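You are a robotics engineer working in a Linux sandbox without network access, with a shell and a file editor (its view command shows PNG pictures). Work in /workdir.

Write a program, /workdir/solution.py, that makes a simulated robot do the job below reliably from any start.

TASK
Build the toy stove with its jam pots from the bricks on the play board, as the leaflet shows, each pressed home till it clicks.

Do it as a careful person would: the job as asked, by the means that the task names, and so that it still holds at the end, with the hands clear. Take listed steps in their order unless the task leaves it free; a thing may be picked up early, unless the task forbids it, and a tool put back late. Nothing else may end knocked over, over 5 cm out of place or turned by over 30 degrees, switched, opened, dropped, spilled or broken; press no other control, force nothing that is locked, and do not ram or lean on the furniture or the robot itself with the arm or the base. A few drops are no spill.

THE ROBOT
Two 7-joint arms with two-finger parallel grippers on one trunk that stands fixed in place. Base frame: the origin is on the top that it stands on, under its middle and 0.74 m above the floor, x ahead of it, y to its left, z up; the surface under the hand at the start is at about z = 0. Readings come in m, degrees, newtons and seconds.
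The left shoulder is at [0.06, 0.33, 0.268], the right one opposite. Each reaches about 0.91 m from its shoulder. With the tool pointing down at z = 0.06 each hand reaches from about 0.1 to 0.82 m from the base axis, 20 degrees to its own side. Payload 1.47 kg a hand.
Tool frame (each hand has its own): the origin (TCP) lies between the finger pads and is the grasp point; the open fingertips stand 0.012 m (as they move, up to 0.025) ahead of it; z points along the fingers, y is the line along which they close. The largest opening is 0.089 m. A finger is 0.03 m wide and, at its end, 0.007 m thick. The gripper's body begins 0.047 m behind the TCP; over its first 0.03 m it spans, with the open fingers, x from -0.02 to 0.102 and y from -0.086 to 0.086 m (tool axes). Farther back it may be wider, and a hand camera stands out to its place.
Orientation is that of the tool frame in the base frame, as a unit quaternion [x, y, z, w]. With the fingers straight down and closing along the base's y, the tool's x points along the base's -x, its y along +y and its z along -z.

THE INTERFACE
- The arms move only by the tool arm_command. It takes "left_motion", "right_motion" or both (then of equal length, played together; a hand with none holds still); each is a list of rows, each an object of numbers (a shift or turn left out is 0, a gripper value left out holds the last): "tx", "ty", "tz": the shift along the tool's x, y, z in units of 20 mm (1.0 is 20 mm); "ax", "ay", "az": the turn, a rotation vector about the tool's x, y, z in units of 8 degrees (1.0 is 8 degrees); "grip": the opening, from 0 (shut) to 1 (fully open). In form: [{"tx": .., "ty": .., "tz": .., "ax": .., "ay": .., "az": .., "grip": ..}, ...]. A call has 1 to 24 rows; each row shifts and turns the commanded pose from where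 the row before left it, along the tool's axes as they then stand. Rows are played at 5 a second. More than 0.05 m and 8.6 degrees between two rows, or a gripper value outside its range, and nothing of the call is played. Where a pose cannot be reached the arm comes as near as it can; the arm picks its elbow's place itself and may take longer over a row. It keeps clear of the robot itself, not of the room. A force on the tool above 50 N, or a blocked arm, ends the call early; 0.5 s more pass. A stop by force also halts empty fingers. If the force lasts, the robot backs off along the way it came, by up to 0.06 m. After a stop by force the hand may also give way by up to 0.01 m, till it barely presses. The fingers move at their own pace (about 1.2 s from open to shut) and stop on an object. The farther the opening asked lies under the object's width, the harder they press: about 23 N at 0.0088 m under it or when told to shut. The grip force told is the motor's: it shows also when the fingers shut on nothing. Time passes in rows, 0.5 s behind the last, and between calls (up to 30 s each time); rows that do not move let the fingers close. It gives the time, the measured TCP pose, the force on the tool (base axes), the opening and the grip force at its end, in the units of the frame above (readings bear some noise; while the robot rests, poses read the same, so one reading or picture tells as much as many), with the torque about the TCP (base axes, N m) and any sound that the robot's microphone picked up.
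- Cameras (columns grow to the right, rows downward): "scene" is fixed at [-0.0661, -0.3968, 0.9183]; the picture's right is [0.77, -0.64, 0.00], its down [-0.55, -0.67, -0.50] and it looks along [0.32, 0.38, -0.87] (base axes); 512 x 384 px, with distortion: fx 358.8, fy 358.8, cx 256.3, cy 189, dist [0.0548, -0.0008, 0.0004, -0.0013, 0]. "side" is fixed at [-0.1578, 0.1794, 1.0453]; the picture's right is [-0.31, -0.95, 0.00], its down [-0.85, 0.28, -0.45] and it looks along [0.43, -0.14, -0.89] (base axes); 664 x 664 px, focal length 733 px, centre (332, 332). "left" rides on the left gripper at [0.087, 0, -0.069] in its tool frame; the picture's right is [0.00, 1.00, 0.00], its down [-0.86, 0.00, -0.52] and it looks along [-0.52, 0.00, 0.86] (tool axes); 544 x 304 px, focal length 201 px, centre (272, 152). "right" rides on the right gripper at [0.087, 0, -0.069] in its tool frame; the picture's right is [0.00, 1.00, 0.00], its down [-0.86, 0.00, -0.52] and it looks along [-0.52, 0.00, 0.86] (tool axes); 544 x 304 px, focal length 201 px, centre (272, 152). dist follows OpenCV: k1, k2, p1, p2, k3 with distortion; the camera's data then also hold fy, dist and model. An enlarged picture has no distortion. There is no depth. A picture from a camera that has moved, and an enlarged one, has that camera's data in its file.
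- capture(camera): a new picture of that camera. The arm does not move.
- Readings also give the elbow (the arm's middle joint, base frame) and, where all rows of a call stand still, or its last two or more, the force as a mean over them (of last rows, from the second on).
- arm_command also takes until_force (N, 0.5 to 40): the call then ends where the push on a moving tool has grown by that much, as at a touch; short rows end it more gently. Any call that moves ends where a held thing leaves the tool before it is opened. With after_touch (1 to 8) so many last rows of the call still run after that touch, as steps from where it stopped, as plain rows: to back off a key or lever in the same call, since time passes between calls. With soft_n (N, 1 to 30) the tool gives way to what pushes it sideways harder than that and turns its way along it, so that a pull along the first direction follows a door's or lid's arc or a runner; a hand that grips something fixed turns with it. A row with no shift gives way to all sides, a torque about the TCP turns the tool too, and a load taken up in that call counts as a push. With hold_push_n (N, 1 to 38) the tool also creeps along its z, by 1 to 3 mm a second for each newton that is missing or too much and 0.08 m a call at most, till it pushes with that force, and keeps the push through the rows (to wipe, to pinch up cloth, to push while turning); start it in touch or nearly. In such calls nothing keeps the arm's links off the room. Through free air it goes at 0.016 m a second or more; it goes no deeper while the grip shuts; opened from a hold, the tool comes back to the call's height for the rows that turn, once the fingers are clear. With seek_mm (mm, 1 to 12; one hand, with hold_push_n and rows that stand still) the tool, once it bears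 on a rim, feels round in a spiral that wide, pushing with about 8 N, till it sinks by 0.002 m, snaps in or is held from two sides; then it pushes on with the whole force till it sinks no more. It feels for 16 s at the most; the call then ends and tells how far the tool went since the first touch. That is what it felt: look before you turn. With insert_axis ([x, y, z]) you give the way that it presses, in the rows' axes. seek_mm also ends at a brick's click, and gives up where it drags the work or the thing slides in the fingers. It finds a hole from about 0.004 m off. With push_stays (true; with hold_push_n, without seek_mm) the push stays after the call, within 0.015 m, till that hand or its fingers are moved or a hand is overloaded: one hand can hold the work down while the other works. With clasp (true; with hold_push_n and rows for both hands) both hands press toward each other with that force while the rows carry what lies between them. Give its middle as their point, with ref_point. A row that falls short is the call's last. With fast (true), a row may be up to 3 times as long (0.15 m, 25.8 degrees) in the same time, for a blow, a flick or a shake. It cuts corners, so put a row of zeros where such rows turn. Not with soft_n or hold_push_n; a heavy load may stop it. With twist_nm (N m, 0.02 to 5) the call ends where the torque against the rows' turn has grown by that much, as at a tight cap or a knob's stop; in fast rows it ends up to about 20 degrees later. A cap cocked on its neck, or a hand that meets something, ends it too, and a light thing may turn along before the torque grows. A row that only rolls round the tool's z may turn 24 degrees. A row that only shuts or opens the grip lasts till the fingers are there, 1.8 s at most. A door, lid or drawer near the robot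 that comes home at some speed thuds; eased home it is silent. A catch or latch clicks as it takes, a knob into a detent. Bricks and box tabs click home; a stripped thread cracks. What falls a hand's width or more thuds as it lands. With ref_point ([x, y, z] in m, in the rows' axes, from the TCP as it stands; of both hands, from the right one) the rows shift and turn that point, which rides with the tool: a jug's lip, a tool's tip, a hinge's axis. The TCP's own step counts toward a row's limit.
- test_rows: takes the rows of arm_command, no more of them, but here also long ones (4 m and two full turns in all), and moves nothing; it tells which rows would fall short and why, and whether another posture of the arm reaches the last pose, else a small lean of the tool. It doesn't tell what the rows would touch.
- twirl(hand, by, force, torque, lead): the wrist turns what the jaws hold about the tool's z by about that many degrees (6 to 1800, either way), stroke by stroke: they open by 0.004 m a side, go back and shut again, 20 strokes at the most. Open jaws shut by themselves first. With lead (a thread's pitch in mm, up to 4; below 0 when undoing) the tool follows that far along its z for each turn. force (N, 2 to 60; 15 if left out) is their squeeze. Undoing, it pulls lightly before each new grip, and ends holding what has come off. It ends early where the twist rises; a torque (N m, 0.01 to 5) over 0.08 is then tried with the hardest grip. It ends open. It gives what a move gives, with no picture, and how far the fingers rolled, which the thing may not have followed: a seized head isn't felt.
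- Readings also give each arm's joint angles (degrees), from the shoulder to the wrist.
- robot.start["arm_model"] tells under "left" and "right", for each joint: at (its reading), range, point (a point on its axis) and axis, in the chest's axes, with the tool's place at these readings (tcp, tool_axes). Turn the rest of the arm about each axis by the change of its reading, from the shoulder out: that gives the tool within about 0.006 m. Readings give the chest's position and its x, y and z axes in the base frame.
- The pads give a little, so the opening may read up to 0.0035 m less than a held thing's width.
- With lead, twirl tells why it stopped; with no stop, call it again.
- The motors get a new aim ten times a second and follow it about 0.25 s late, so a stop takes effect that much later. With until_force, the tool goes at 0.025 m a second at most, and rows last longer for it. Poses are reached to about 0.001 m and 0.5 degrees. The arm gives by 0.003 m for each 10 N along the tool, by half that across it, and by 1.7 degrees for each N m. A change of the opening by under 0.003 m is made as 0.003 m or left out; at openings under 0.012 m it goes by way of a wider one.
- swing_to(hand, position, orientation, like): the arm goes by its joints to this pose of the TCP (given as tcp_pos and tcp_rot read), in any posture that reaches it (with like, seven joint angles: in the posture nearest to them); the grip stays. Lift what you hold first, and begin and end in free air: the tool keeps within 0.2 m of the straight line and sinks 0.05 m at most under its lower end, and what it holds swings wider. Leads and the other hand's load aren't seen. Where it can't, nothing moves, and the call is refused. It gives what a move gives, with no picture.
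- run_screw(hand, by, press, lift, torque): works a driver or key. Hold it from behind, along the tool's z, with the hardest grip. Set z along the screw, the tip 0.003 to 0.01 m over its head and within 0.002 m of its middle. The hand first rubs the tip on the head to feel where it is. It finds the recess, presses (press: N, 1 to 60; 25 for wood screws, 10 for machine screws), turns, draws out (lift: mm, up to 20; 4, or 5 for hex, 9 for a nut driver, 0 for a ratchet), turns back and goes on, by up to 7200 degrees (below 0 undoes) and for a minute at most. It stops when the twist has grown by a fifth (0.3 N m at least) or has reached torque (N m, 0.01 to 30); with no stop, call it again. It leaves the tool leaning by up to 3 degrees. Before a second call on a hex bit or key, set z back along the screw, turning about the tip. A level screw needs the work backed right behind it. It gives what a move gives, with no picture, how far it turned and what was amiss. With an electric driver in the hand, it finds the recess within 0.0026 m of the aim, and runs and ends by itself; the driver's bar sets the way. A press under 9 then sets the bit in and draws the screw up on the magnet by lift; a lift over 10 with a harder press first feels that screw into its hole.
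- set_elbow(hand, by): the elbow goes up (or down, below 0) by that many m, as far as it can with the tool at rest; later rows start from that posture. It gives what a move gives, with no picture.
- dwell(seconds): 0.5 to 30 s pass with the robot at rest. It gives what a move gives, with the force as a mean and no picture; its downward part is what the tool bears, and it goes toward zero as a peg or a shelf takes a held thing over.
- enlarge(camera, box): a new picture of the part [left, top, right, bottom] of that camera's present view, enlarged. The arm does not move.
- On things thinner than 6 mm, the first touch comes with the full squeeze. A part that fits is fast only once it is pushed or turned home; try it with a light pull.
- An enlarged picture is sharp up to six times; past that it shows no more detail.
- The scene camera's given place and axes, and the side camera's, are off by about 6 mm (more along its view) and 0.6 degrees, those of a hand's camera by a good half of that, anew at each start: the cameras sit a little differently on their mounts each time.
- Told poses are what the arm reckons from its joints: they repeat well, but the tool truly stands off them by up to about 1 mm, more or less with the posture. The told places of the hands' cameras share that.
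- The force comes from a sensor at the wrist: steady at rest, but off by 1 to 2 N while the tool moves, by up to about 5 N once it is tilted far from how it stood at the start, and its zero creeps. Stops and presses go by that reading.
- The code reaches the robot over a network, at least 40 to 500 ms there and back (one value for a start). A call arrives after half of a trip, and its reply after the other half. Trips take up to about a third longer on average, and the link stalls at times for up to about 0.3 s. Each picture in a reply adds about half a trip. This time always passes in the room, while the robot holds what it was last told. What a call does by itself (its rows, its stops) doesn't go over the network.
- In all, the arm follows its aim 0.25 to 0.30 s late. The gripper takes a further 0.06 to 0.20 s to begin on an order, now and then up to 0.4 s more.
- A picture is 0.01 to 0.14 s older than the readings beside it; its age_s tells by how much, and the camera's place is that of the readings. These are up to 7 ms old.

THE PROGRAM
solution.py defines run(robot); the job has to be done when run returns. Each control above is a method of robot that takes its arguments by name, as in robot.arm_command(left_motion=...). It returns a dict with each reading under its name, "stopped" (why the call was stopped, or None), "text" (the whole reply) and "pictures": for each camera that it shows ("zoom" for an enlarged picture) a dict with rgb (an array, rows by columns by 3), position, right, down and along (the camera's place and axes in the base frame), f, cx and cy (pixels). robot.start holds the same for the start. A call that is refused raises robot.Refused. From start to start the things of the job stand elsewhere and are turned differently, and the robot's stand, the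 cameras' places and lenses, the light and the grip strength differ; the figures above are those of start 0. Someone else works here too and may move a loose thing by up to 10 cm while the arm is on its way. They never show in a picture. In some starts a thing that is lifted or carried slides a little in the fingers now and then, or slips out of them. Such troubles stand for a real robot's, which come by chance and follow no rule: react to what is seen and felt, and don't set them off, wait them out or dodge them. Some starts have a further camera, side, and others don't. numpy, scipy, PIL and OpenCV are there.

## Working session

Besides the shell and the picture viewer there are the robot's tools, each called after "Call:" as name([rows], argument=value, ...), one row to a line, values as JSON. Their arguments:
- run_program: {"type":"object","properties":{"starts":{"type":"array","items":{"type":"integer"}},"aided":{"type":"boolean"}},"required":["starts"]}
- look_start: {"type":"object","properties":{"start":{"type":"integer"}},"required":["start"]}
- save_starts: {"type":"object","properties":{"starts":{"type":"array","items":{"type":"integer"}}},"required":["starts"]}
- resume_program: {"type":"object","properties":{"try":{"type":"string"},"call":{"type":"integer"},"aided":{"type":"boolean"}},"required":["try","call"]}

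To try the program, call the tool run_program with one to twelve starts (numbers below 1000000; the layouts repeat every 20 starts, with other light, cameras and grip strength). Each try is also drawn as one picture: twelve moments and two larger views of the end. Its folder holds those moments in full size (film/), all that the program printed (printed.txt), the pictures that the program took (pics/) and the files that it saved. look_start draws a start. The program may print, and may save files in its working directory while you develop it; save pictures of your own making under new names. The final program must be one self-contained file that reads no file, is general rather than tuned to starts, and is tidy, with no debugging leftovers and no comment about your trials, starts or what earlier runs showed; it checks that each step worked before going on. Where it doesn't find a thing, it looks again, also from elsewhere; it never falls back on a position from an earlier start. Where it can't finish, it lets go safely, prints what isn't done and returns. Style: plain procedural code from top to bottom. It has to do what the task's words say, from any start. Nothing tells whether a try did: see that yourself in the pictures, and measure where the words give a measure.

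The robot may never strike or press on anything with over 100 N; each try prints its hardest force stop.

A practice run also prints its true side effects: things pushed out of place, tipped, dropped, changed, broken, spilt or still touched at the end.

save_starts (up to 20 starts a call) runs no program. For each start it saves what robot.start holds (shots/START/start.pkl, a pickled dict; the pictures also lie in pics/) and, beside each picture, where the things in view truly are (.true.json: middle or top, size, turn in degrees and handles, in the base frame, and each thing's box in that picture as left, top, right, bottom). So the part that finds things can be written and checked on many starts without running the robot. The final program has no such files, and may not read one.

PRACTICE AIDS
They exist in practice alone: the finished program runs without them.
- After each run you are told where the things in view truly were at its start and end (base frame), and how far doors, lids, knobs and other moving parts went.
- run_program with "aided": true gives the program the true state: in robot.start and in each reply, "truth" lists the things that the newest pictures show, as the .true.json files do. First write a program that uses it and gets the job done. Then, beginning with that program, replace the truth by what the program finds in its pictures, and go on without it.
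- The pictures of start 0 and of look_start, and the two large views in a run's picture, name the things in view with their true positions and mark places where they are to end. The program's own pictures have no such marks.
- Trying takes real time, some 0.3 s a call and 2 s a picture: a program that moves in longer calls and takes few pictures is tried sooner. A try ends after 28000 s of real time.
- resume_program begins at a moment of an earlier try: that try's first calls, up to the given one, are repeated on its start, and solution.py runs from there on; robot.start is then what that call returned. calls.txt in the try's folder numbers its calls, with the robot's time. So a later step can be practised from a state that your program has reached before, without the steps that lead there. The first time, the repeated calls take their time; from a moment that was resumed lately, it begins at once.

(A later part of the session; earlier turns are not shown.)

Call:
run_program(starts=[68,60,61,62,64,91,57,58,59,88,63,65])

```text
start 68: the program ran to its end; ended at 959 s after 642 calls; force stops 0; side effects: none; picture: runs/036_start68/film.png
truly, at the start (base frame, m): green base plate middle [0.278, 0.009, 0.011], turned -88.0 degrees; black two-by-three brick middle [0.252, 0.157, 0.018], turned -146.0 degrees; white two-by-three brick middle [0.427, -0.11, 0.018], turned -130.0 degrees; white two-by-three brick middle [0.326, 0.468, 0.012], turned 101.0 degrees; orange two-by-three brick middle [0.434, 0.143, 0.018], turned 36.0 degrees; white two-by-three brick middle [0.328, 0.37, 0.015], turned -118.0 degrees; white two-by-three brick middle [0.448, 0.214, 0.018], turned 177.0 degrees; dark grey three-by-three building plate middle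 [0.438, -0.21, 0.011], turned 51.0 degrees; dark grey three-by-three building plate middle [0.293, -0.204, 0.011], turned -31.0 degrees; white one-by-six brick middle [0.208, -0.114, 0.018], turned -149.0 degrees; purple round brick middle [0.248, -0.394, 0.012], turned 120.0 degrees; blue round brick middle [0.019, 0.231, 0.012], turned 137.0 degrees; red round plate middle [0.337, -0.378, 0.005], turned 94.0 degrees; blue round brick middle [0.123, 0.174, 0.012], turned -149.0 degrees; yellow one-by-two brick middle [0.518, 0.112, 0.008], turned 63.0 degrees; black round plate middle [0.103, -0.208, 0.005], turned 16.0 degrees
truly, at the end (base frame, m): green base plate middle [0.275, 0.008, 0.011], turned -88.0 degrees; black two-by-three brick middle [0.267, 0.008, 0.024], turned -178.0 degrees; white two-by-three brick middle [0.266, 0.039, 0.024], turned -178.0 degrees; white two-by-three brick middle [0.268, -0.025, 0.043], turned 2.0 degrees; orange two-by-three brick middle [0.267, 0.008, 0.043], turned 2.0 degrees; white two-by-three brick middle [0.268, -0.025, 0.024], turned -178.0 degrees; white two-by-three brick middle [0.266, 0.039, 0.043], turned 2.0 degrees; dark grey three-by-three building plate middle [0.268, -0.017, 0.056], turned -178.0 degrees; dark grey three-by-three building plate middle [0.266, 0.031, 0.056], turned 92.0 degrees; white one-by-six brick middle [0.283, 0.008, 0.069], turned -88.0 degrees; purple round brick middle [0.258, 0.039, 0.069], turned 92.0 degrees; blue round brick middle [0.26, -0.025, 0.088], turned 92.0 degrees; red round plate middle [0.258, 0.039, 0.082], turned -179.0 degrees; blue round brick middle [0.26, -0.025, 0.069], turned 92.0 degrees; yellow one-by-two brick middle [0.283, 0.008, 0.088], turned -89.0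 degrees; black round plate middle [0.26, -0.025, 0.101], turned -178.0 degrees
16 of 16 bricks are built in.

start 60: the program ran to its end; ended at 1065 s after 621 calls; force stops 0; side effects: none; picture: runs/036_start60/film.png
truly, at the start (base frame, m): green base plate middle [0.301, 0.061, 0.011], turned -90.0 degrees; black two-by-three brick middle [0.248, 0.491, 0.012], turned -169.0 degrees; white two-by-three brick middle [0.448, 0.021, 0.018], turned -14.0 degrees; white two-by-three brick middle [0.456, 0.338, 0.018], turned 153.0 degrees; orange two-by-three brick middle [0.486, -0.22, 0.018], turned -1.0 degrees; white two-by-three brick middle [0.121, 0.428, 0.012], turned 123.0 degrees; white two-by-three brick middle [0.388, 0.416, 0.015], turned 74.0 degrees; dark grey three-by-three building plate middle [0.414, -0.243, 0.011], turned 6.0 degrees; dark grey three-by-three building plate middle [0.298, -0.052, 0.011], turned 81.0 degrees; white one-by-six brick middle [0.245, -0.19, 0.018], turned 101.0 degrees; purple round brick middle [0.163, -0.033, 0.012], turned 157.0 degrees; blue round brick middle [0.506, 0.162, 0.018], turned 96.0 degrees; red round plate middle [0.096, -0.217, 0.005], turned -117.0 degrees; blue round brick middle [0.087, 0.177, 0.012], turned -69.0 degrees; yellow one-by-two brick middle [0.398, 0.218, 0.018], turned 22.0 degrees; black round plate middle [0.35, -0.26, 0.011], turned -179.0 degrees
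truly, at the end (base frame, m): green base plate middle [0.299, 0.06, 0.011], turned -91.0 degrees; black two-by-three brick middle [0.291, 0.06, 0.024], turned -1.0 degrees; white two-by-three brick middle [0.292, 0.093, 0.043], turned -1.0 degrees; white two-by-three brick middle [0.291, 0.029, 0.024], turned -1.0 degrees; orange two-by-three brick middle [0.291, 0.061, 0.043], turned -1.0 degrees; white two-by-three brick middle [0.291, 0.029, 0.043], turned -1.0 degrees; white two-by-three brick middle [0.292, 0.092, 0.024], turned -1.0 degrees; dark grey three-by-three building plate middle [0.291, 0.037, 0.056], turned 179.0 degrees; dark grey three-by-three building plate middle [0.292, 0.085, 0.056], turned 89.0 degrees; white one-by-six brick middle [0.307, 0.06, 0.069], turned 89.0 degrees; purple round brick middle [0.284, 0.093, 0.069], turned -1.0 degrees; blue round brick middle [0.283, 0.029, 0.069], turned 179.0 degrees; red round plate middle [0.284, 0.093, 0.082], turned 89.0 degrees; blue round brick middle [0.283, 0.029, 0.088], turned -1.0 degrees; yellow one-by-two brick middle [0.307, 0.06, 0.088], turned -91.0 degrees; black round plate middle [0.283, 0.029, 0.101], turned 89.0 degrees
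16 of 16 bricks are built in.

start 61: the program ran to its end; ended at 908 s after 540 calls; force stops 0; side effects: none; picture: runs/036_start61/film.png
truly, at the start (base frame, m): green base plate middle [0.278, 0.059, 0.011], turned -88.0 degrees; black two-by-three brick middle [0.427, 0.349, 0.018], turned -168.0 degrees; white two-by-three brick middle [0.209, 0.423, 0.015], turned 87.0 degrees; white two-by-three brick middle [0.576, 0.347, 0.012], turned 173.0 degrees; orange two-by-three brick middle [0.378, 0.083, 0.018], turned -52.0 degrees; white two-by-three brick middle [0.292, 0.198, 0.018], turned -126.0 degrees; white two-by-three brick middle [0.397, 0.192, 0.018], turned -34.0 degrees; dark grey three-by-three building plate middle [0.33, -0.335, 0.005], turned 85.0 degrees; dark grey three-by-three building plate middle [0.283, -0.068, 0.011], turned 42.0 degrees; white one-by-six brick middle [0.094, -0.093, 0.012], turned -137.0 degrees; purple round brick middle [0.221, -0.16, 0.018], turned 105.0 degrees; blue round brick middle [0.55, 0.405, 0.012], turned -38.0 degrees; red round plate middle [0.259, -0.339, 0.005], turned 108.0 degrees; blue round brick middle [0.297, 0.267, 0.018], turned 55.0 degrees; yellow one-by-two brick middle [0.193, 0.07, 0.016], turned -172.0 degrees; black round plate middle [0.12, -0.166, 0.005], turned 164.0 degrees
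truly, at the end (base frame, m): green base plate middle [0.273, 0.061, 0.011], turned -89.0 degrees; black two-by-three brick middle [0.265, 0.061, 0.024], turned -179.0 degrees; white two-by-three brick middle [0.265, 0.029, 0.043], turned 1.0 degrees; white two-by-three brick middle [0.264, 0.093, 0.043], turned 0.0 degrees; orange two-by-three brick middle [0.265, 0.061, 0.043], turned -179.0 degrees; white two-by-three brick middle [0.265, 0.029, 0.024], turned -179.0 degrees; white two-by-three brick middle [0.264, 0.093, 0.024], turned -179.0 degrees; dark grey three-by-three building plate middle [0.265, 0.037, 0.056], turned 91.0 degrees; dark grey three-by-three building plate middle [0.264, 0.085, 0.056], turned -179.0 degrees; white one-by-six brick middle [0.281, 0.061, 0.069], turned -89.0 degrees; purple round brick middle [0.256, 0.093, 0.069], turned -89.0 degrees; blue round brick middle [0.257, 0.029, 0.088], turned -179.0 degrees; red round plate middle [0.256, 0.093, 0.082], turned -180.0 degrees; blue round brick middle [0.257, 0.029, 0.069], turned -89.0 degrees; yellow one-by-two brick middle [0.281, 0.061, 0.088], turned 90.0 degrees; black round plate middle [0.257, 0.029, 0.101], turned -179.0 degrees
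16 of 16 bricks are built in.

start 62: the program ran to its end; ended at 914 s after 604 calls; force stops 0; side effects: none; picture: runs/036_start62/film.png
truly, at the start (base frame, m): green base plate middle [0.278, 0.059, 0.011], turned -88.0 degrees; black two-by-three brick middle [0.193, 0.243, 0.016], turned 79.0 degrees; white two-by-three brick middle [0.418, 0.033, 0.018], turned -31.0 degrees; white two-by-three brick middle [0.373, 0.495, 0.012], turned 146.0 degrees; orange two-by-three brick middle [0.391, 0.178, 0.018], turned -164.0 degrees; white two-by-three brick middle [0.514, 0.226, 0.016], turned 149.0 degrees; white two-by-three brick middle [0.28, 0.314, 0.018], turned 144.0 degrees; dark grey three-by-three building plate middle [0.482, -0.166, 0.011], turned 170.0 degrees; dark grey three-by-three building plate middle [0.116, -0.116, 0.005], turned 126.0 degrees; white one-by-six brick middle [0.174, -0.015, 0.012], turned -90.0 degrees; purple round brick middle [0.128, -0.026, 0.012], turned 109.0 degrees; blue round brick middle [0.376, 0.417, 0.012], turned -46.0 degrees; red round plate middle [0.317, -0.292, 0.009], turned 165.0 degrees; blue round brick middle [0.187, 0.425, 0.012], turned 76.0 degrees; yellow one-by-two brick middle [0.573, 0.392, 0.012], turned 4.0 degrees; black round plate middle [0.215, -0.214, 0.011], turned 121.0 degrees
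truly, at the end (base frame, m): green base plate middle [0.275, 0.062, 0.011], turned -89.0 degrees; black two-by-three brick middle [0.267, 0.062, 0.024], turned 1.0 degrees; white two-by-three brick middle [0.267, 0.03, 0.024], turned -179.0 degrees; white two-by-three brick middle [0.266, 0.094, 0.024], turned 1.0 degrees; orange two-by-three brick middle [0.267, 0.062, 0.043], turned -179.0 degrees; white two-by-three brick middle [0.267, 0.03, 0.043], turned -179.0 degrees; white two-by-three brick middle [0.266, 0.094, 0.043], turned 1.0 degrees; dark grey three-by-three building plate middle [0.266, 0.086, 0.056], turned -179.0 degrees; dark grey three-by-three building plate middle [0.267, 0.038, 0.056], turned -179.0 degrees; white one-by-six brick middle [0.283, 0.062, 0.069], turned -89.0 degrees; purple round brick middle [0.258, 0.093, 0.069], turned -89.0 degrees; blue round brick middle [0.259, 0.029, 0.069], turned -179.0 degrees; red round plate middle [0.258, 0.093, 0.082], turned 1.0 degrees; blue round brick middle [0.259, 0.029, 0.088], turned -89.0 degrees; yellow one-by-two brick middle [0.283, 0.062, 0.088], turned -89.0 degrees; black round plate middle [0.259, 0.029, 0.101], turned 91.0 degrees
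16 of 16 bricks are built in.

start 64: the program ran to its end; ended at 1064 s after 616 calls; force stops 0; side effects: none; picture: runs/036_start64/film.png
truly, at the start (base frame, m): green base plate middle [0.278, 0.059, 0.011], turned -88.0 degrees; black two-by-three brick middle [0.102, 0.436, 0.012], turned 171.0 degrees; white two-by-three brick middle [0.184, 0.307, 0.015], turned 10.0 degrees; white two-by-three brick middle [0.24, 0.254, 0.018], turned -166.0 degrees; orange two-by-three brick middle [0.424, 0.074, 0.018], turned -112.0 degrees; white two-by-three brick middle [0.284, 0.407, 0.016], turned 179.0 degrees; white two-by-three brick middle [0.505, 0.231, 0.017], turned -141.0 degrees; dark grey three-by-three building plate middle [0.411, -0.036, 0.011], turned -122.0 degrees; dark grey three-by-three building plate middle [0.143, -0.021, 0.005], turned 180.0 degrees; white one-by-six brick middle [0.298, -0.183, 0.018], turned -176.0 degrees; purple round brick middle [0.21, -0.263, 0.018], turned -32.0 degrees; blue round brick middle [0.399, 0.198, 0.018], turned 166.0 degrees; red round plate middle [0.152, -0.121, 0.005], turned -43.0 degrees; blue round brick middle [0.593, 0.362, 0.012], turned -151.0 degrees; yellow one-by-two brick middle [0.35, 0.219, 0.018], turned 169.0 degrees; black round plate middle [0.35, -0.293, 0.008], turned -63.0 degrees
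truly, at the end (base frame, m): green base plate middle [0.273, 0.061, 0.011], turned -90.0 degrees; black two-by-three brick middle [0.265, 0.061, 0.024], turned 0.0 degrees; white two-by-three brick middle [0.265, 0.029, 0.043], turned 0.0 degrees; white two-by-three brick middle [0.265, 0.029, 0.024], turned -180.0 degrees; orange two-by-three brick middle [0.265, 0.061, 0.043], turned -180.0 degrees; white two-by-three brick middle [0.265, 0.093, 0.024], turned 0.0 degrees; white two-by-three brick middle [0.265, 0.093, 0.043], turned -180.0 degrees; dark grey three-by-three building plate middle [0.265, 0.085, 0.056], turned 0.0 degrees; dark grey three-by-three building plate middle [0.265, 0.037, 0.056], turned -90.0 degrees; white one-by-six brick middle [0.281, 0.061, 0.069], turned -90.0 degrees; purple round brick middle [0.257, 0.093, 0.069], turned 90.0 degrees; blue round brick middle [0.257, 0.029, 0.069], turned -90.0 degrees; red round plate middle [0.257, 0.093, 0.082], turned -90.0 degrees; blue round brick middle [0.257, 0.029, 0.088], turned 90.0 degrees; yellow one-by-two brick middle [0.281, 0.061, 0.088], turned 90.0 degrees; black round plate middle [0.257, 0.029, 0.101], turned -90.0 degrees
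16 of 16 bricks are built in.

start 91: the program ran to its end; ended at 1477 s after 900 calls; force stops 0; side effects: none; picture: runs/036_start91/film.png
truly, at the start (base frame, m): green base plate middle [0.228, 0.209, 0.011], turned -88.0 degrees; black two-by-three brick middle [0.224, 0.615, 0.012], turned -169.0 degrees; white two-by-three brick middle [0.463, 0.49, 0.015], turned 101.0 degrees; white two-by-three brick middle [0.239, 0.35, 0.018], turned -101.0 degrees; orange two-by-three brick middle [0.399, 0.252, 0.018], turned 75.0 degrees; white two-by-three brick middle [0.393, 0.143, 0.018], turned -121.0 degrees; white two-by-three brick middle [0.458, 0.412, 0.016], turned 176.0 degrees; dark grey three-by-three building plate middle [0.407, -0.064, 0.011], turned -145.0 degrees; dark grey three-by-three building plate middle [0.079, 0.131, 0.005], turned -87.0 degrees; white one-by-six brick middle [0.253, 0.063, 0.018], turned 75.0 degrees; purple round brick middle [0.111, -0.087, 0.012], turned -111.0 degrees; blue round brick middle [0.312, 0.479, 0.018], turned -39.0 degrees; red round plate middle [0.192, -0.122, 0.011], turned -23.0 degrees; blue round brick middle [0.34, 0.558, 0.015], turned 7.0 degrees; yellow one-by-two brick middle [0.17, 0.406, 0.018], turned -167.0 degrees; black round plate middle [0.158, -0.011, 0.011], turned 169.0 degrees
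truly, at the end (base frame, m): green base plate middle [0.228, 0.21, 0.011], turned -88.0 degrees; black two-by-three brick middle [0.22, 0.209, 0.024], turned -178.0 degrees; white two-by-three brick middle [0.221, 0.177, 0.024], turned 2.0 degrees; white two-by-three brick middle [0.219, 0.241, 0.043], turned 2.0 degrees; orange two-by-three brick middle [0.22, 0.209, 0.043], turned 2.0 degrees; white two-by-three brick middle [0.219, 0.241, 0.024], turned -178.0 degrees; white two-by-three brick middle [0.221, 0.177, 0.043], turned 2.0 degrees; dark grey three-by-three building plate middle [0.219, 0.233, 0.056], turned 2.0 degrees; dark grey three-by-three building plate middle [0.221, 0.185, 0.056], turned 2.0 degrees; white one-by-six brick middle [0.236, 0.21, 0.069], turned 92.0 degrees; purple round brick middle [0.211, 0.241, 0.069], turned -88.0 degrees; blue round brick middle [0.213, 0.177, 0.088], turned -178.0 degrees; red round plate middle [0.211, 0.241, 0.082], turned -178.0 degrees; blue round brick middle [0.213, 0.177, 0.069], turned -178.0 degrees; yellow one-by-two brick middle [0.333, 0.25, 0.014], turned -30.0 degrees; black round plate middle [0.158, -0.011, 0.011], turned 169.0 degrees
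Slipped out of the fingers: blue round brick
Slipped out of the fingers: yellow 1x2 brick
Slipped out of the fingers: yellow 1x2 brick
13 of 16 bricks are built in.
Not built in: yellow 1x2 brick
Not built in: black round plate
Not built in: red small round brick

start 57: the program ran to its end; ended at 819 s after 580 calls; force stops 0; side effects: none; picture: runs/036_start57/film.png
truly, at the start (base frame, m): green base plate middle [0.278, 0.059, 0.011], turned -88.0 degrees; black two-by-three brick middle [0.449, 0.39, 0.018], turned -160.0 degrees; white two-by-three brick middle [0.29, 0.203, 0.018], turned 78.0 degrees; white two-by-three brick middle [0.202, 0.178, 0.018], turned 173.0 degrees; orange two-by-three brick middle [0.499, -0.038, 0.018], turned 166.0 degrees; white two-by-three brick middle [0.55, 0.284, 0.012], turned -89.0 degrees; white two-by-three brick middle [0.411, 0.096, 0.018], turned -21.0 degrees; dark grey three-by-three building plate middle [0.419, -0.229, 0.011], turned 23.0 degrees; dark grey three-by-three building plate middle [0.31, -0.076, 0.011], turned 6.0 degrees; white one-by-six brick middle [0.144, -0.056, 0.012], turned -36.0 degrees; purple round brick middle [0.251, -0.261, 0.018], turned -91.0 degrees; blue round brick middle [0.482, 0.118, 0.018], turned 145.0 degrees; red round plate middle [0.262, -0.165, 0.011], turned 3.0 degrees; blue round brick middle [0.425, 0.193, 0.018], turned 40.0 degrees; yellow one-by-two brick middle [0.38, 0.332, 0.018], turned -63.0 degrees; black round plate middle [0.072, -0.177, 0.005], turned 102.0 degrees
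truly, at the end (base frame, m): green base plate middle [0.278, 0.061, 0.011], turned -91.0 degrees; black two-by-three brick middle [0.27, 0.061, 0.024], turned 179.0 degrees; white two-by-three brick middle [0.27, 0.093, 0.024], turned -1.0 degrees; white two-by-three brick middle [0.27, 0.093, 0.043], turned 179.0 degrees; orange two-by-three brick middle [0.27, 0.061, 0.043], turned 179.0 degrees; white two-by-three brick middle [0.269, 0.029, 0.043], turned 179.0 degrees; white two-by-three brick middle [0.269, 0.029, 0.024], turned 179.0 degrees; dark grey three-by-three building plate middle [0.269, 0.037, 0.056], turned 179.0 degrees; dark grey three-by-three building plate middle [0.27, 0.085, 0.056], turned 89.0 degrees; white one-by-six brick middle [0.286, 0.061, 0.069], turned 89.0 degrees; purple round brick middle [0.262, 0.093, 0.069], turned 89.0 degrees; blue round brick middle [0.261, 0.029, 0.088], turned -91.0 degrees; red round plate middle [0.262, 0.093, 0.082], turned 179.0 degrees; blue round brick middle [0.261, 0.029, 0.069], turned 89.0 degrees; yellow one-by-two brick middle [0.286, 0.061, 0.088], turned 89.0 degrees; black round plate middle [0.261, 0.029, 0.101], turned -1.0 degrees
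16 of 16 bricks are built in.

start 58: the program ran to its end; ended at 1093 s after 771 calls; force stops 0; side effects: none; picture: runs/036_start58/film.png
truly, at the start (base frame, m): green base plate middle [0.278, -0.141, 0.011], turned -88.0 degrees; black two-by-three brick middle [0.106, 0.194, 0.012], turned -84.0 degrees; white two-by-three brick middle [0.224, 0.045, 0.018], turned -20.0 degrees; white two-by-three brick middle [0.615, 0.183, 0.012], turned 106.0 degrees; orange two-by-three brick middle [0.428, -0.372, 0.018], turned 177.0 degrees; white two-by-three brick middle [0.446, -0.221, 0.018], turned 77.0 degrees; white two-by-three brick middle [0.312, 0.173, 0.018], turned 72.0 degrees; dark grey three-by-three building plate middle [0.431, -0.452, 0.011], turned 111.0 degrees; dark grey three-by-three building plate middle [0.164, -0.527, 0.005], turned 29.0 degrees; white one-by-six brick middle [0.187, -0.353, 0.016], turned -11.0 degrees; purple round brick middle [0.154, -0.225, 0.012], turned -34.0 degrees; blue round brick middle [0.111, 0.001, 0.012], turned -99.0 degrees; red round plate middle [0.3, -0.323, 0.011], turned -97.0 degrees; blue round brick middle [0.467, -0.001, 0.018], turned 36.0 degrees; yellow one-by-two brick middle [0.148, -0.079, 0.012], turned 114.0 degrees; black round plate middle [0.243, -0.445, 0.011], turned 173.0 degrees
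truly, at the end (base frame, m): green base plate middle [0.276, -0.141, 0.011], turned -90.0 degrees; black two-by-three brick middle [0.268, -0.141, 0.024], turned -180.0 degrees; white two-by-three brick middle [0.268, -0.173, 0.024], turned 0.0 degrees; white two-by-three brick middle [0.268, -0.173, 0.043], turned -180.0 degrees; orange two-by-three brick middle [0.268, -0.141, 0.043], turned 0.0 degrees; white two-by-three brick middle [0.268, -0.109, 0.024], turned -180.0 degrees; white two-by-three brick middle [0.268, -0.109, 0.043], turned 0.0 degrees; dark grey three-by-three building plate middle [0.268, -0.117, 0.056], turned -90.0 degrees; dark grey three-by-three building plate middle [0.268, -0.165, 0.056], turned 90.0 degrees; white one-by-six brick middle [0.284, -0.141, 0.069], turned 90.0 degrees; purple round brick middle [0.26, -0.109, 0.069], turned 90.0 degrees; blue round brick middle [0.26, -0.173, 0.088], turned 90.0 degrees; red round plate middle [0.26, -0.109, 0.082], turned -89.0 degrees; blue round brick middle [0.26, -0.173, 0.069], turned 90.0 degrees; yellow one-by-two brick middle [0.284, -0.141, 0.088], turned 91.0 degrees; black round plate middle [0.26, -0.173, 0.101], turned -90.0 degrees
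16 of 16 bricks are built in.

start 59: the program ran to its end; ended at 958 s after 687 calls; force stops 0; side effects: none; picture: runs/036_start59/film.png
truly, at the start (base frame, m): green base plate middle [0.278, -0.091, 0.011], turned -88.0 degrees; black two-by-three brick middle [0.314, 0.324, 0.012], turned -71.0 degrees; white two-by-three brick middle [0.511, 0.135, 0.015], turned 96.0 degrees; white two-by-three brick middle [0.55, 0.271, 0.012], turned -17.0 degrees; orange two-by-three brick middle [0.366, -0.204, 0.018], turned 39.0 degrees; white two-by-three brick middle [0.379, 0.124, 0.018], turned -75.0 degrees; white two-by-three brick middle [0.364, 0.254, 0.017], turned -11.0 degrees; dark grey three-by-three building plate middle [0.506, -0.194, 0.01], turned -68.0 degrees; dark grey three-by-three building plate middle [0.219, -0.3, 0.011], turned -166.0 degrees; white one-by-six brick middle [0.152, -0.15, 0.012], turned -135.0 degrees; purple round brick middle [0.303, -0.22, 0.018], turned -95.0 degrees; blue round brick middle [0.229, 0.354, 0.012], turned -153.0 degrees; red round plate middle [0.297, -0.481, 0.005], turned 82.0 degrees; blue round brick middle [0.155, 0.057, 0.012], turned 116.0 degrees; yellow one-by-two brick middle [0.589, 0.16, 0.012], turned 162.0 degrees; black round plate middle [0.171, -0.455, 0.005], turned -72.0 degrees
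truly, at the end (base frame, m): green base plate middle [0.275, -0.092, 0.011], turned -88.0 degrees; black two-by-three brick middle [0.267, -0.092, 0.024], turned -178.0 degrees; white two-by-three brick middle [0.268, -0.124, 0.043], turned -178.0 degrees; white two-by-three brick middle [0.266, -0.06, 0.043], turned -178.0 degrees; orange two-by-three brick middle [0.267, -0.092, 0.043], turned 2.0 degrees; white two-by-three brick middle [0.266, -0.06, 0.024], turned -178.0 degrees; white two-by-three brick middle [0.268, -0.124, 0.024], turned -178.0 degrees; dark grey three-by-three building plate middle [0.267, -0.116, 0.056], turned 2.0 degrees; dark grey three-by-three building plate middle [0.266, -0.068, 0.056], turned -88.0 degrees; white one-by-six brick middle [0.283, -0.092, 0.069], turned -88.0 degrees; purple round brick middle [0.258, -0.06, 0.069], turned -178.0 degrees; blue round brick middle [0.26, -0.124, 0.088], turned 2.0 degrees; red round plate middle [0.258, -0.06, 0.082], turned -178.0 degrees; blue round brick middle [0.26, -0.124, 0.069], turned 2.0 degrees; yellow one-by-two brick middle [0.283, -0.091, 0.088], turned -88.0 degrees; black round plate middle [0.26, -0.124, 0.101], turned -178.0 degrees
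16 of 16 bricks are built in.

start 88: the program ran to its end; ended at 1043 s after 666 calls; force stops 0; side effects: none; picture: runs/036_start88/film.png
truly, at the start (base frame, m): green base plate middle [0.278, 0.009, 0.011], turned -88.0 degrees; black two-by-three brick middle [0.252, 0.157, 0.018], turned -146.0 degrees; white two-by-three brick middle [0.427, -0.11, 0.018], turned -130.0 degrees; white two-by-three brick middle [0.326, 0.468, 0.012], turned 101.0 degrees; orange two-by-three brick middle [0.434, 0.143, 0.018], turned 36.0 degrees; white two-by-three brick middle [0.328, 0.37, 0.015], turned -118.0 degrees; white two-by-three brick middle [0.448, 0.214, 0.018], turned 177.0 degrees; dark grey three-by-three building plate middle [0.438, -0.21, 0.011], turned 51.0 degrees; dark grey three-by-three building plate middle [0.293, -0.204, 0.011], turned -31.0 degrees; white one-by-six brick middle [0.208, -0.114, 0.018], turned -149.0 degrees; purple round brick middle [0.248, -0.394, 0.012], turned 120.0 degrees; blue round brick middle [0.019, 0.231, 0.012], turned 137.0 degrees; red round plate middle [0.337, -0.378, 0.005], turned 94.0 degrees; blue round brick middle [0.123, 0.174, 0.012], turned -149.0 degrees; yellow one-by-two brick middle [0.518, 0.112, 0.008], turned 63.0 degrees; black round plate middle [0.103, -0.208, 0.005], turned 16.0 degrees
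truly, at the end (base frame, m): green base plate middle [0.276, 0.01, 0.011], turned -88.0 degrees; black two-by-three brick middle [0.268, 0.01, 0.024], turned -178.0 degrees; white two-by-three brick middle [0.267, 0.042, 0.024], turned -178.0 degrees; white two-by-three brick middle [0.267, 0.042, 0.043], turned -178.0 degrees; orange two-by-three brick middle [0.268, 0.01, 0.043], turned 1.0 degrees; white two-by-three brick middle [0.269, -0.022, 0.024], turned -179.0 degrees; white two-by-three brick middle [0.269, -0.022, 0.043], turned 1.0 degrees; dark grey three-by-three building plate middle [0.268, -0.014, 0.056], turned -179.0 degrees; dark grey three-by-three building plate middle [0.267, 0.034, 0.056], turned 92.0 degrees; white one-by-six brick middle [0.284, 0.011, 0.069], turned -89.0 degrees; purple round brick middle [0.259, 0.042, 0.069], turned 92.0 degrees; blue round brick middle [0.261, -0.022, 0.088], turned -89.0 degrees; red round plate middle [0.259, 0.042, 0.082], turned -179.0 degrees; blue round brick middle [0.261, -0.022, 0.069], turned 91.0 degrees; yellow one-by-two brick middle [0.284, 0.011, 0.088], turned -89.0 degrees; black round plate middle [0.261, -0.022, 0.101], turned -89.0 degrees
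Slipped out of the fingers: white 2x3 brick
16 of 16 bricks are built in.

start 63: the program ran to its end; ended at 869 s after 606 calls; force stops 0; side effects: none; picture: runs/036_start63/film.png
truly, at the start (base frame, m): green base plate middle [0.278, 0.159, 0.011], turned -88.0 degrees; black two-by-three brick middle [0.201, 0.369, 0.018], turned 167.0 degrees; white two-by-three brick middle [0.269, 0.53, 0.012], turned 111.0 degrees; white two-by-three brick middle [0.246, 0.259, 0.018], turned 4.0 degrees; orange two-by-three brick middle [0.385, 0.074, 0.018], turned -51.0 degrees; white two-by-three brick middle [0.429, 0.161, 0.018], turned 72.0 degrees; white two-by-three brick middle [0.371, 0.538, 0.012], turned 15.0 degrees; dark grey three-by-three building plate middle [0.449, -0.213, 0.005], turned 163.0 degrees; dark grey three-by-three building plate middle [0.223, -0.022, 0.011], turned -129.0 degrees; white one-by-six brick middle [0.095, 0.008, 0.012], turned 55.0 degrees; purple round brick middle [0.219, -0.171, 0.018], turned 175.0 degrees; blue round brick middle [0.449, 0.497, 0.018], turned 105.0 degrees; red round plate middle [0.278, -0.186, 0.01], turned 180.0 degrees; yellow one-by-two brick middle [0.364, 0.381, 0.018], turned 30.0 degrees; black round plate middle [0.068, -0.113, 0.005], turned 72.0 degrees; red round brick middle [0.496, 0.472, 0.018], turned 39.0 degrees
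truly, at the end (base frame, m): green base plate middle [0.278, 0.16, 0.011], turned -89.0 degrees; black two-by-three brick middle [0.27, 0.16, 0.024], turned 1.0 degrees; white two-by-three brick middle [0.27, 0.128, 0.024], turned 1.0 degrees; white two-by-three brick middle [0.27, 0.128, 0.043], turned -179.0 degrees; orange two-by-three brick middle [0.27, 0.16, 0.043], turned -179.0 degrees; white two-by-three brick middle [0.269, 0.192, 0.024], turned 1.0 degrees; white two-by-three brick middle [0.269, 0.192, 0.043], turned 1.0 degrees; dark grey three-by-three building plate middle [0.27, 0.136, 0.056], turned -179.0 degrees; dark grey three-by-three building plate middle [0.269, 0.184, 0.056], turned 1.0 degrees; white one-by-six brick middle [0.286, 0.16, 0.069], turned -89.0 degrees; purple round brick middle [0.261, 0.192, 0.069], turned -179.0 degrees; blue round brick middle [0.262, 0.127, 0.069], turned 91.0 degrees; red round plate middle [0.261, 0.192, 0.082], turned 91.0 degrees; blue round brick middle [0.262, 0.127, 0.088], turned -179.0 degrees; yellow one-by-two brick middle [0.286, 0.16, 0.088], turned -89.0 degrees; black round plate middle [0.262, 0.128, 0.101], turned 91.0 degrees
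16 of 16 bricks are built in.

start 65: the program ran to its end; ended at 1052 s after 640 calls; force stops 0; side effects: none; picture: runs/036_start65/film.png
truly, at the start (base frame, m): green base plate middle [0.278, 0.009, 0.011], turned -88.0 degrees; black two-by-three brick middle [0.472, 0.089, 0.018], turned -86.0 degrees; white two-by-three brick middle [0.383, 0.286, 0.018], turned 159.0 degrees; white two-by-three brick middle [0.389, 0.111, 0.018], turned 73.0 degrees; orange two-by-three brick middle [0.421, -0.313, 0.018], turned 163.0 degrees; white two-by-three brick middle [0.226, 0.33, 0.018], turned -156.0 degrees; white two-by-three brick middle [0.262, 0.178, 0.018], turned 9.0 degrees; dark grey three-by-three building plate middle [0.392, -0.199, 0.011], turned 88.0 degrees; dark grey three-by-three building plate middle [0.304, -0.168, 0.011], turned 152.0 degrees; white one-by-six brick middle [0.274, -0.284, 0.018], turned 64.0 degrees; purple round brick middle [0.195, -0.408, 0.012], turned 39.0 degrees; blue round brick middle [0.405, 0.036, 0.018], turned -171.0 degrees; red round plate middle [0.114, -0.165, 0.005], turned -142.0 degrees; blue round brick middle [0.514, 0.287, 0.015], turned -125.0 degrees; yellow one-by-two brick middle [0.166, 0.043, 0.012], turned -60.0 degrees; black round plate middle [0.148, -0.076, 0.005], turned 92.0 degrees
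truly, at the end (base frame, m): green base plate middle [0.277, 0.01, 0.011], turned -89.0 degrees; black two-by-three brick middle [0.269, 0.01, 0.024], turned 1.0 degrees; white two-by-three brick middle [0.269, 0.042, 0.024], turned 1.0 degrees; white two-by-three brick middle [0.27, -0.022, 0.024], turned 1.0 degrees; orange two-by-three brick middle [0.269, 0.01, 0.043], turned -179.0 degrees; white two-by-three brick middle [0.27, -0.022, 0.043], turned -179.0 degrees; white two-by-three brick middle [0.269, 0.042, 0.043], turned 1.0 degrees; dark grey three-by-three building plate middle [0.27, -0.014, 0.056], turned -89.0 degrees; dark grey three-by-three building plate middle [0.269, 0.034, 0.056], turned -89.0 degrees; white one-by-six brick middle [0.285, 0.01, 0.069], turned 91.0 degrees; purple round brick middle [0.261, 0.042, 0.069], turned -89.0 degrees; blue round brick middle [0.262, -0.022, 0.069], turned 1.0 degrees; red round plate middle [0.261, 0.042, 0.082], turned -89.0 degrees; blue round brick middle [0.262, -0.022, 0.088], turned -179.0 degrees; yellow one-by-two brick middle [0.285, 0.01, 0.088], turned -88.0 degrees; black round plate middle [0.262, -0.022, 0.101], turned -179.0 degrees
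16 of 16 bricks are built in.
```

```bash
cd /workdir && python3 rep.py 036_start91 | cut -c1-900; grep -n "STEP 14" runs/036_start91/log.txt
```

```text
== 036_start91
 249.4 MISSING [] 16
249.4  1 black 2x3 brick: [l d 3.7] e0.4 click@18 p-0.1(q.67)
320.8  2 white 2x3 brick: [r d 5.7] e0.3 click@22 p0.1(q.81)
367.8  3 white 2x3 brick: [l d 4.2] e0.4 click@13 p0.4(q.83)
411.0  4 orange 2x3 brick: [l d 3.5] e0.7 click@18 p-0.1(q.79)
454.3  5 white 2x3 brick: [l R 3.6] [r d 5.7] hold(0,-0,-2|-2,0,0 q0.75) e0.9 click@18 p0.1(q.74)
527.4  6 white 2x3 brick: [l R 4.7] touch@555.4 [l d 3.2] e0.3 click@13 p-0.(q.74)
594.1  7 grey 3x3 plate: [r d 7.1] e0.2 click@26 p-0.4(q.76)
645.8  8 grey 3x3 plate: [r d 9.7] NOWAY [r d 13.2] short short e0.2 miss0.5 hold(-1,-0,1|-0,4,0 q0.67) sits [ 0. -0. 1.6] [ -0.4 3.6 179.9] p1.9(q.75) TIPS click@27 p-0.2(q.76)
713.9  9 white 1x6 brick: [r d 3.4] e0.3 click@18 p0.(q.86)
747.6 10 purple round bri: [r d 5.1] e0.4 click@13 p-0.2(q.69)
787.7 11 blue round bri: [l d 4.0] THUD LOST [l d 6.2] e0.2 click@13 p0.2(q.70)
857.1 12 red round pla: [r d 6.1] hold(1,-0,-0|0,-4,-0 q0.78) e0.2 click@17 p-0.(q.69)
911.3 13 blue round bri: [l d 3.1] hold(0,0,-0|0,-0,-3 q0.75) e0.6 click@13 p-0.4(q.69)
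955.5 14 yellow 1x2 brick: [l R 4.4] [l d 4.3] THUD LOST [r R 35.3] hold(3,-1,1|-0,-0,1 q0.76) THUD LOST [l R 32.1] touch@1110.4 [l R 32.0] [l R 32.0] [l R 32.0] [l R 32.0] [l R 32.0] [l R 32.0] [l R 32.0] touch@1265.2 [l R 32.0] [l R 32.0] touch@1310.2 [l R 32.0] [l R 32.0] touch@1355.1 [l R 32.0] [l R 32.0] [l R 32.0] touch@1421.8 [l R 32.0] [l R 32.0]
873: 955.5 STEP 14 ('yellow', '1x2 brick', 3, 3, 0.064, 0)
```

```bash
cd /workdir && python3 rep.py $(ls runs | grep ^036_ | grep -v 91) 2>&1 | grep -E "==|STOP|LOST|NOWAY|short|doubt|SHOVE|pop|FAST|MISSING \[\(" | cut -c1-260
```

```text
== 036_start57
== 036_start58
384.4  5 white 2x3 brick: [l d 3.9] doubt [l d 2.6] e0.6 click@22 p-0.1(q.78)
466.3  6 white 2x3 brick: [l d 3.1] NOWAY [r d 2.6] e0.2 click@13 p0.2(q.88)
634.8  9 white 1x6 brick: [r R 5.0] hold(6,2,5|-0,15,0 q0.85) hold(0,-1,-0|1,-0,-1 q0.48) doubt [l d 2.8] e0.4 click@18 p0.(q.82)
701.8 10 purple round bri: [l d 6.9] short short short NOWAY [r R 4.8] [r d 2.5] e0.2 click@13 p-0.4(q.73)
1026.0 16 red small rou: [l d 10.7] e0.5 click+pop+click@13 p-0.1(q.75)
== 036_start59
459.3  8 grey 3x3 plate: [r R 8.9] STOP( the held thing left the tool; the commanded @470.0) doubt [l d 8.5] e0.4 miss-0.7 hold(1,-0,2|-2,-6,-0 q0.83) sits [-0.5 -0.1 1.9] [ -0.4 -5.1 180. ] p1.8(q.76) TIPS click@22 p-0.3(q.78)
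== 036_start60
420.5  6 white 2x3 brick: [l R 5.3] doubt [l d 5.1] e0.5 click@13 p-0.2(q.77)
807.7 13 blue round bri: [r d 6.5] short short short NOWAY [l R 4.3] [l d 2.0] e0.4 click@13 p-0.2(q.72)
== 036_start61
156.8  1 black 2x3 brick: [l d 2.2] doubt [l d 2.0] e0.3 click@18 p0.(q.74)
== 036_start62
== 036_start63
409.8  7 grey 3x3 plate: [r d 5.0] e0.5 SEEK pop+click@13 click@26 p-0.3(q.69)
== 036_start64
== 036_start65
300.4  4 orange 2x3 brick: [r d 2.2] doubt [r d 2.0] e0.4 click@18 p-0.1(q.82)
== 036_start68
652.5 13 blue round bri: [l R 6.0] NOWAY [l R 8.7] NOWAY [r R 10.3] short short short NOWAY [l R 13.1] [l d 2.0] e0.3 click@13 p-0.4(q.74)
== 036_start88
156.5  1 black 2x3 brick: [l d 2.2] doubt [l d 2.0] e0.4 SEEK click@18 p0.1(q.64)
361.9  5 white 2x3 brick: [l d 2.4] STOP( the held thing left the tool; the commanded @380.9) LOST [l d 5.4] hold(-0,-1,-6|-3,-0,0 q0.81) e0.5 click@18 p-0.1(q.78)
737.1 13 blue round bri: [l R 6.0] NOWAY [l R 8.4] NOWAY [r R 10.3] short short short NOWAY [l R 13.1] [l d 2.0] e0.5 click@13 p-0.4(q.68)
```

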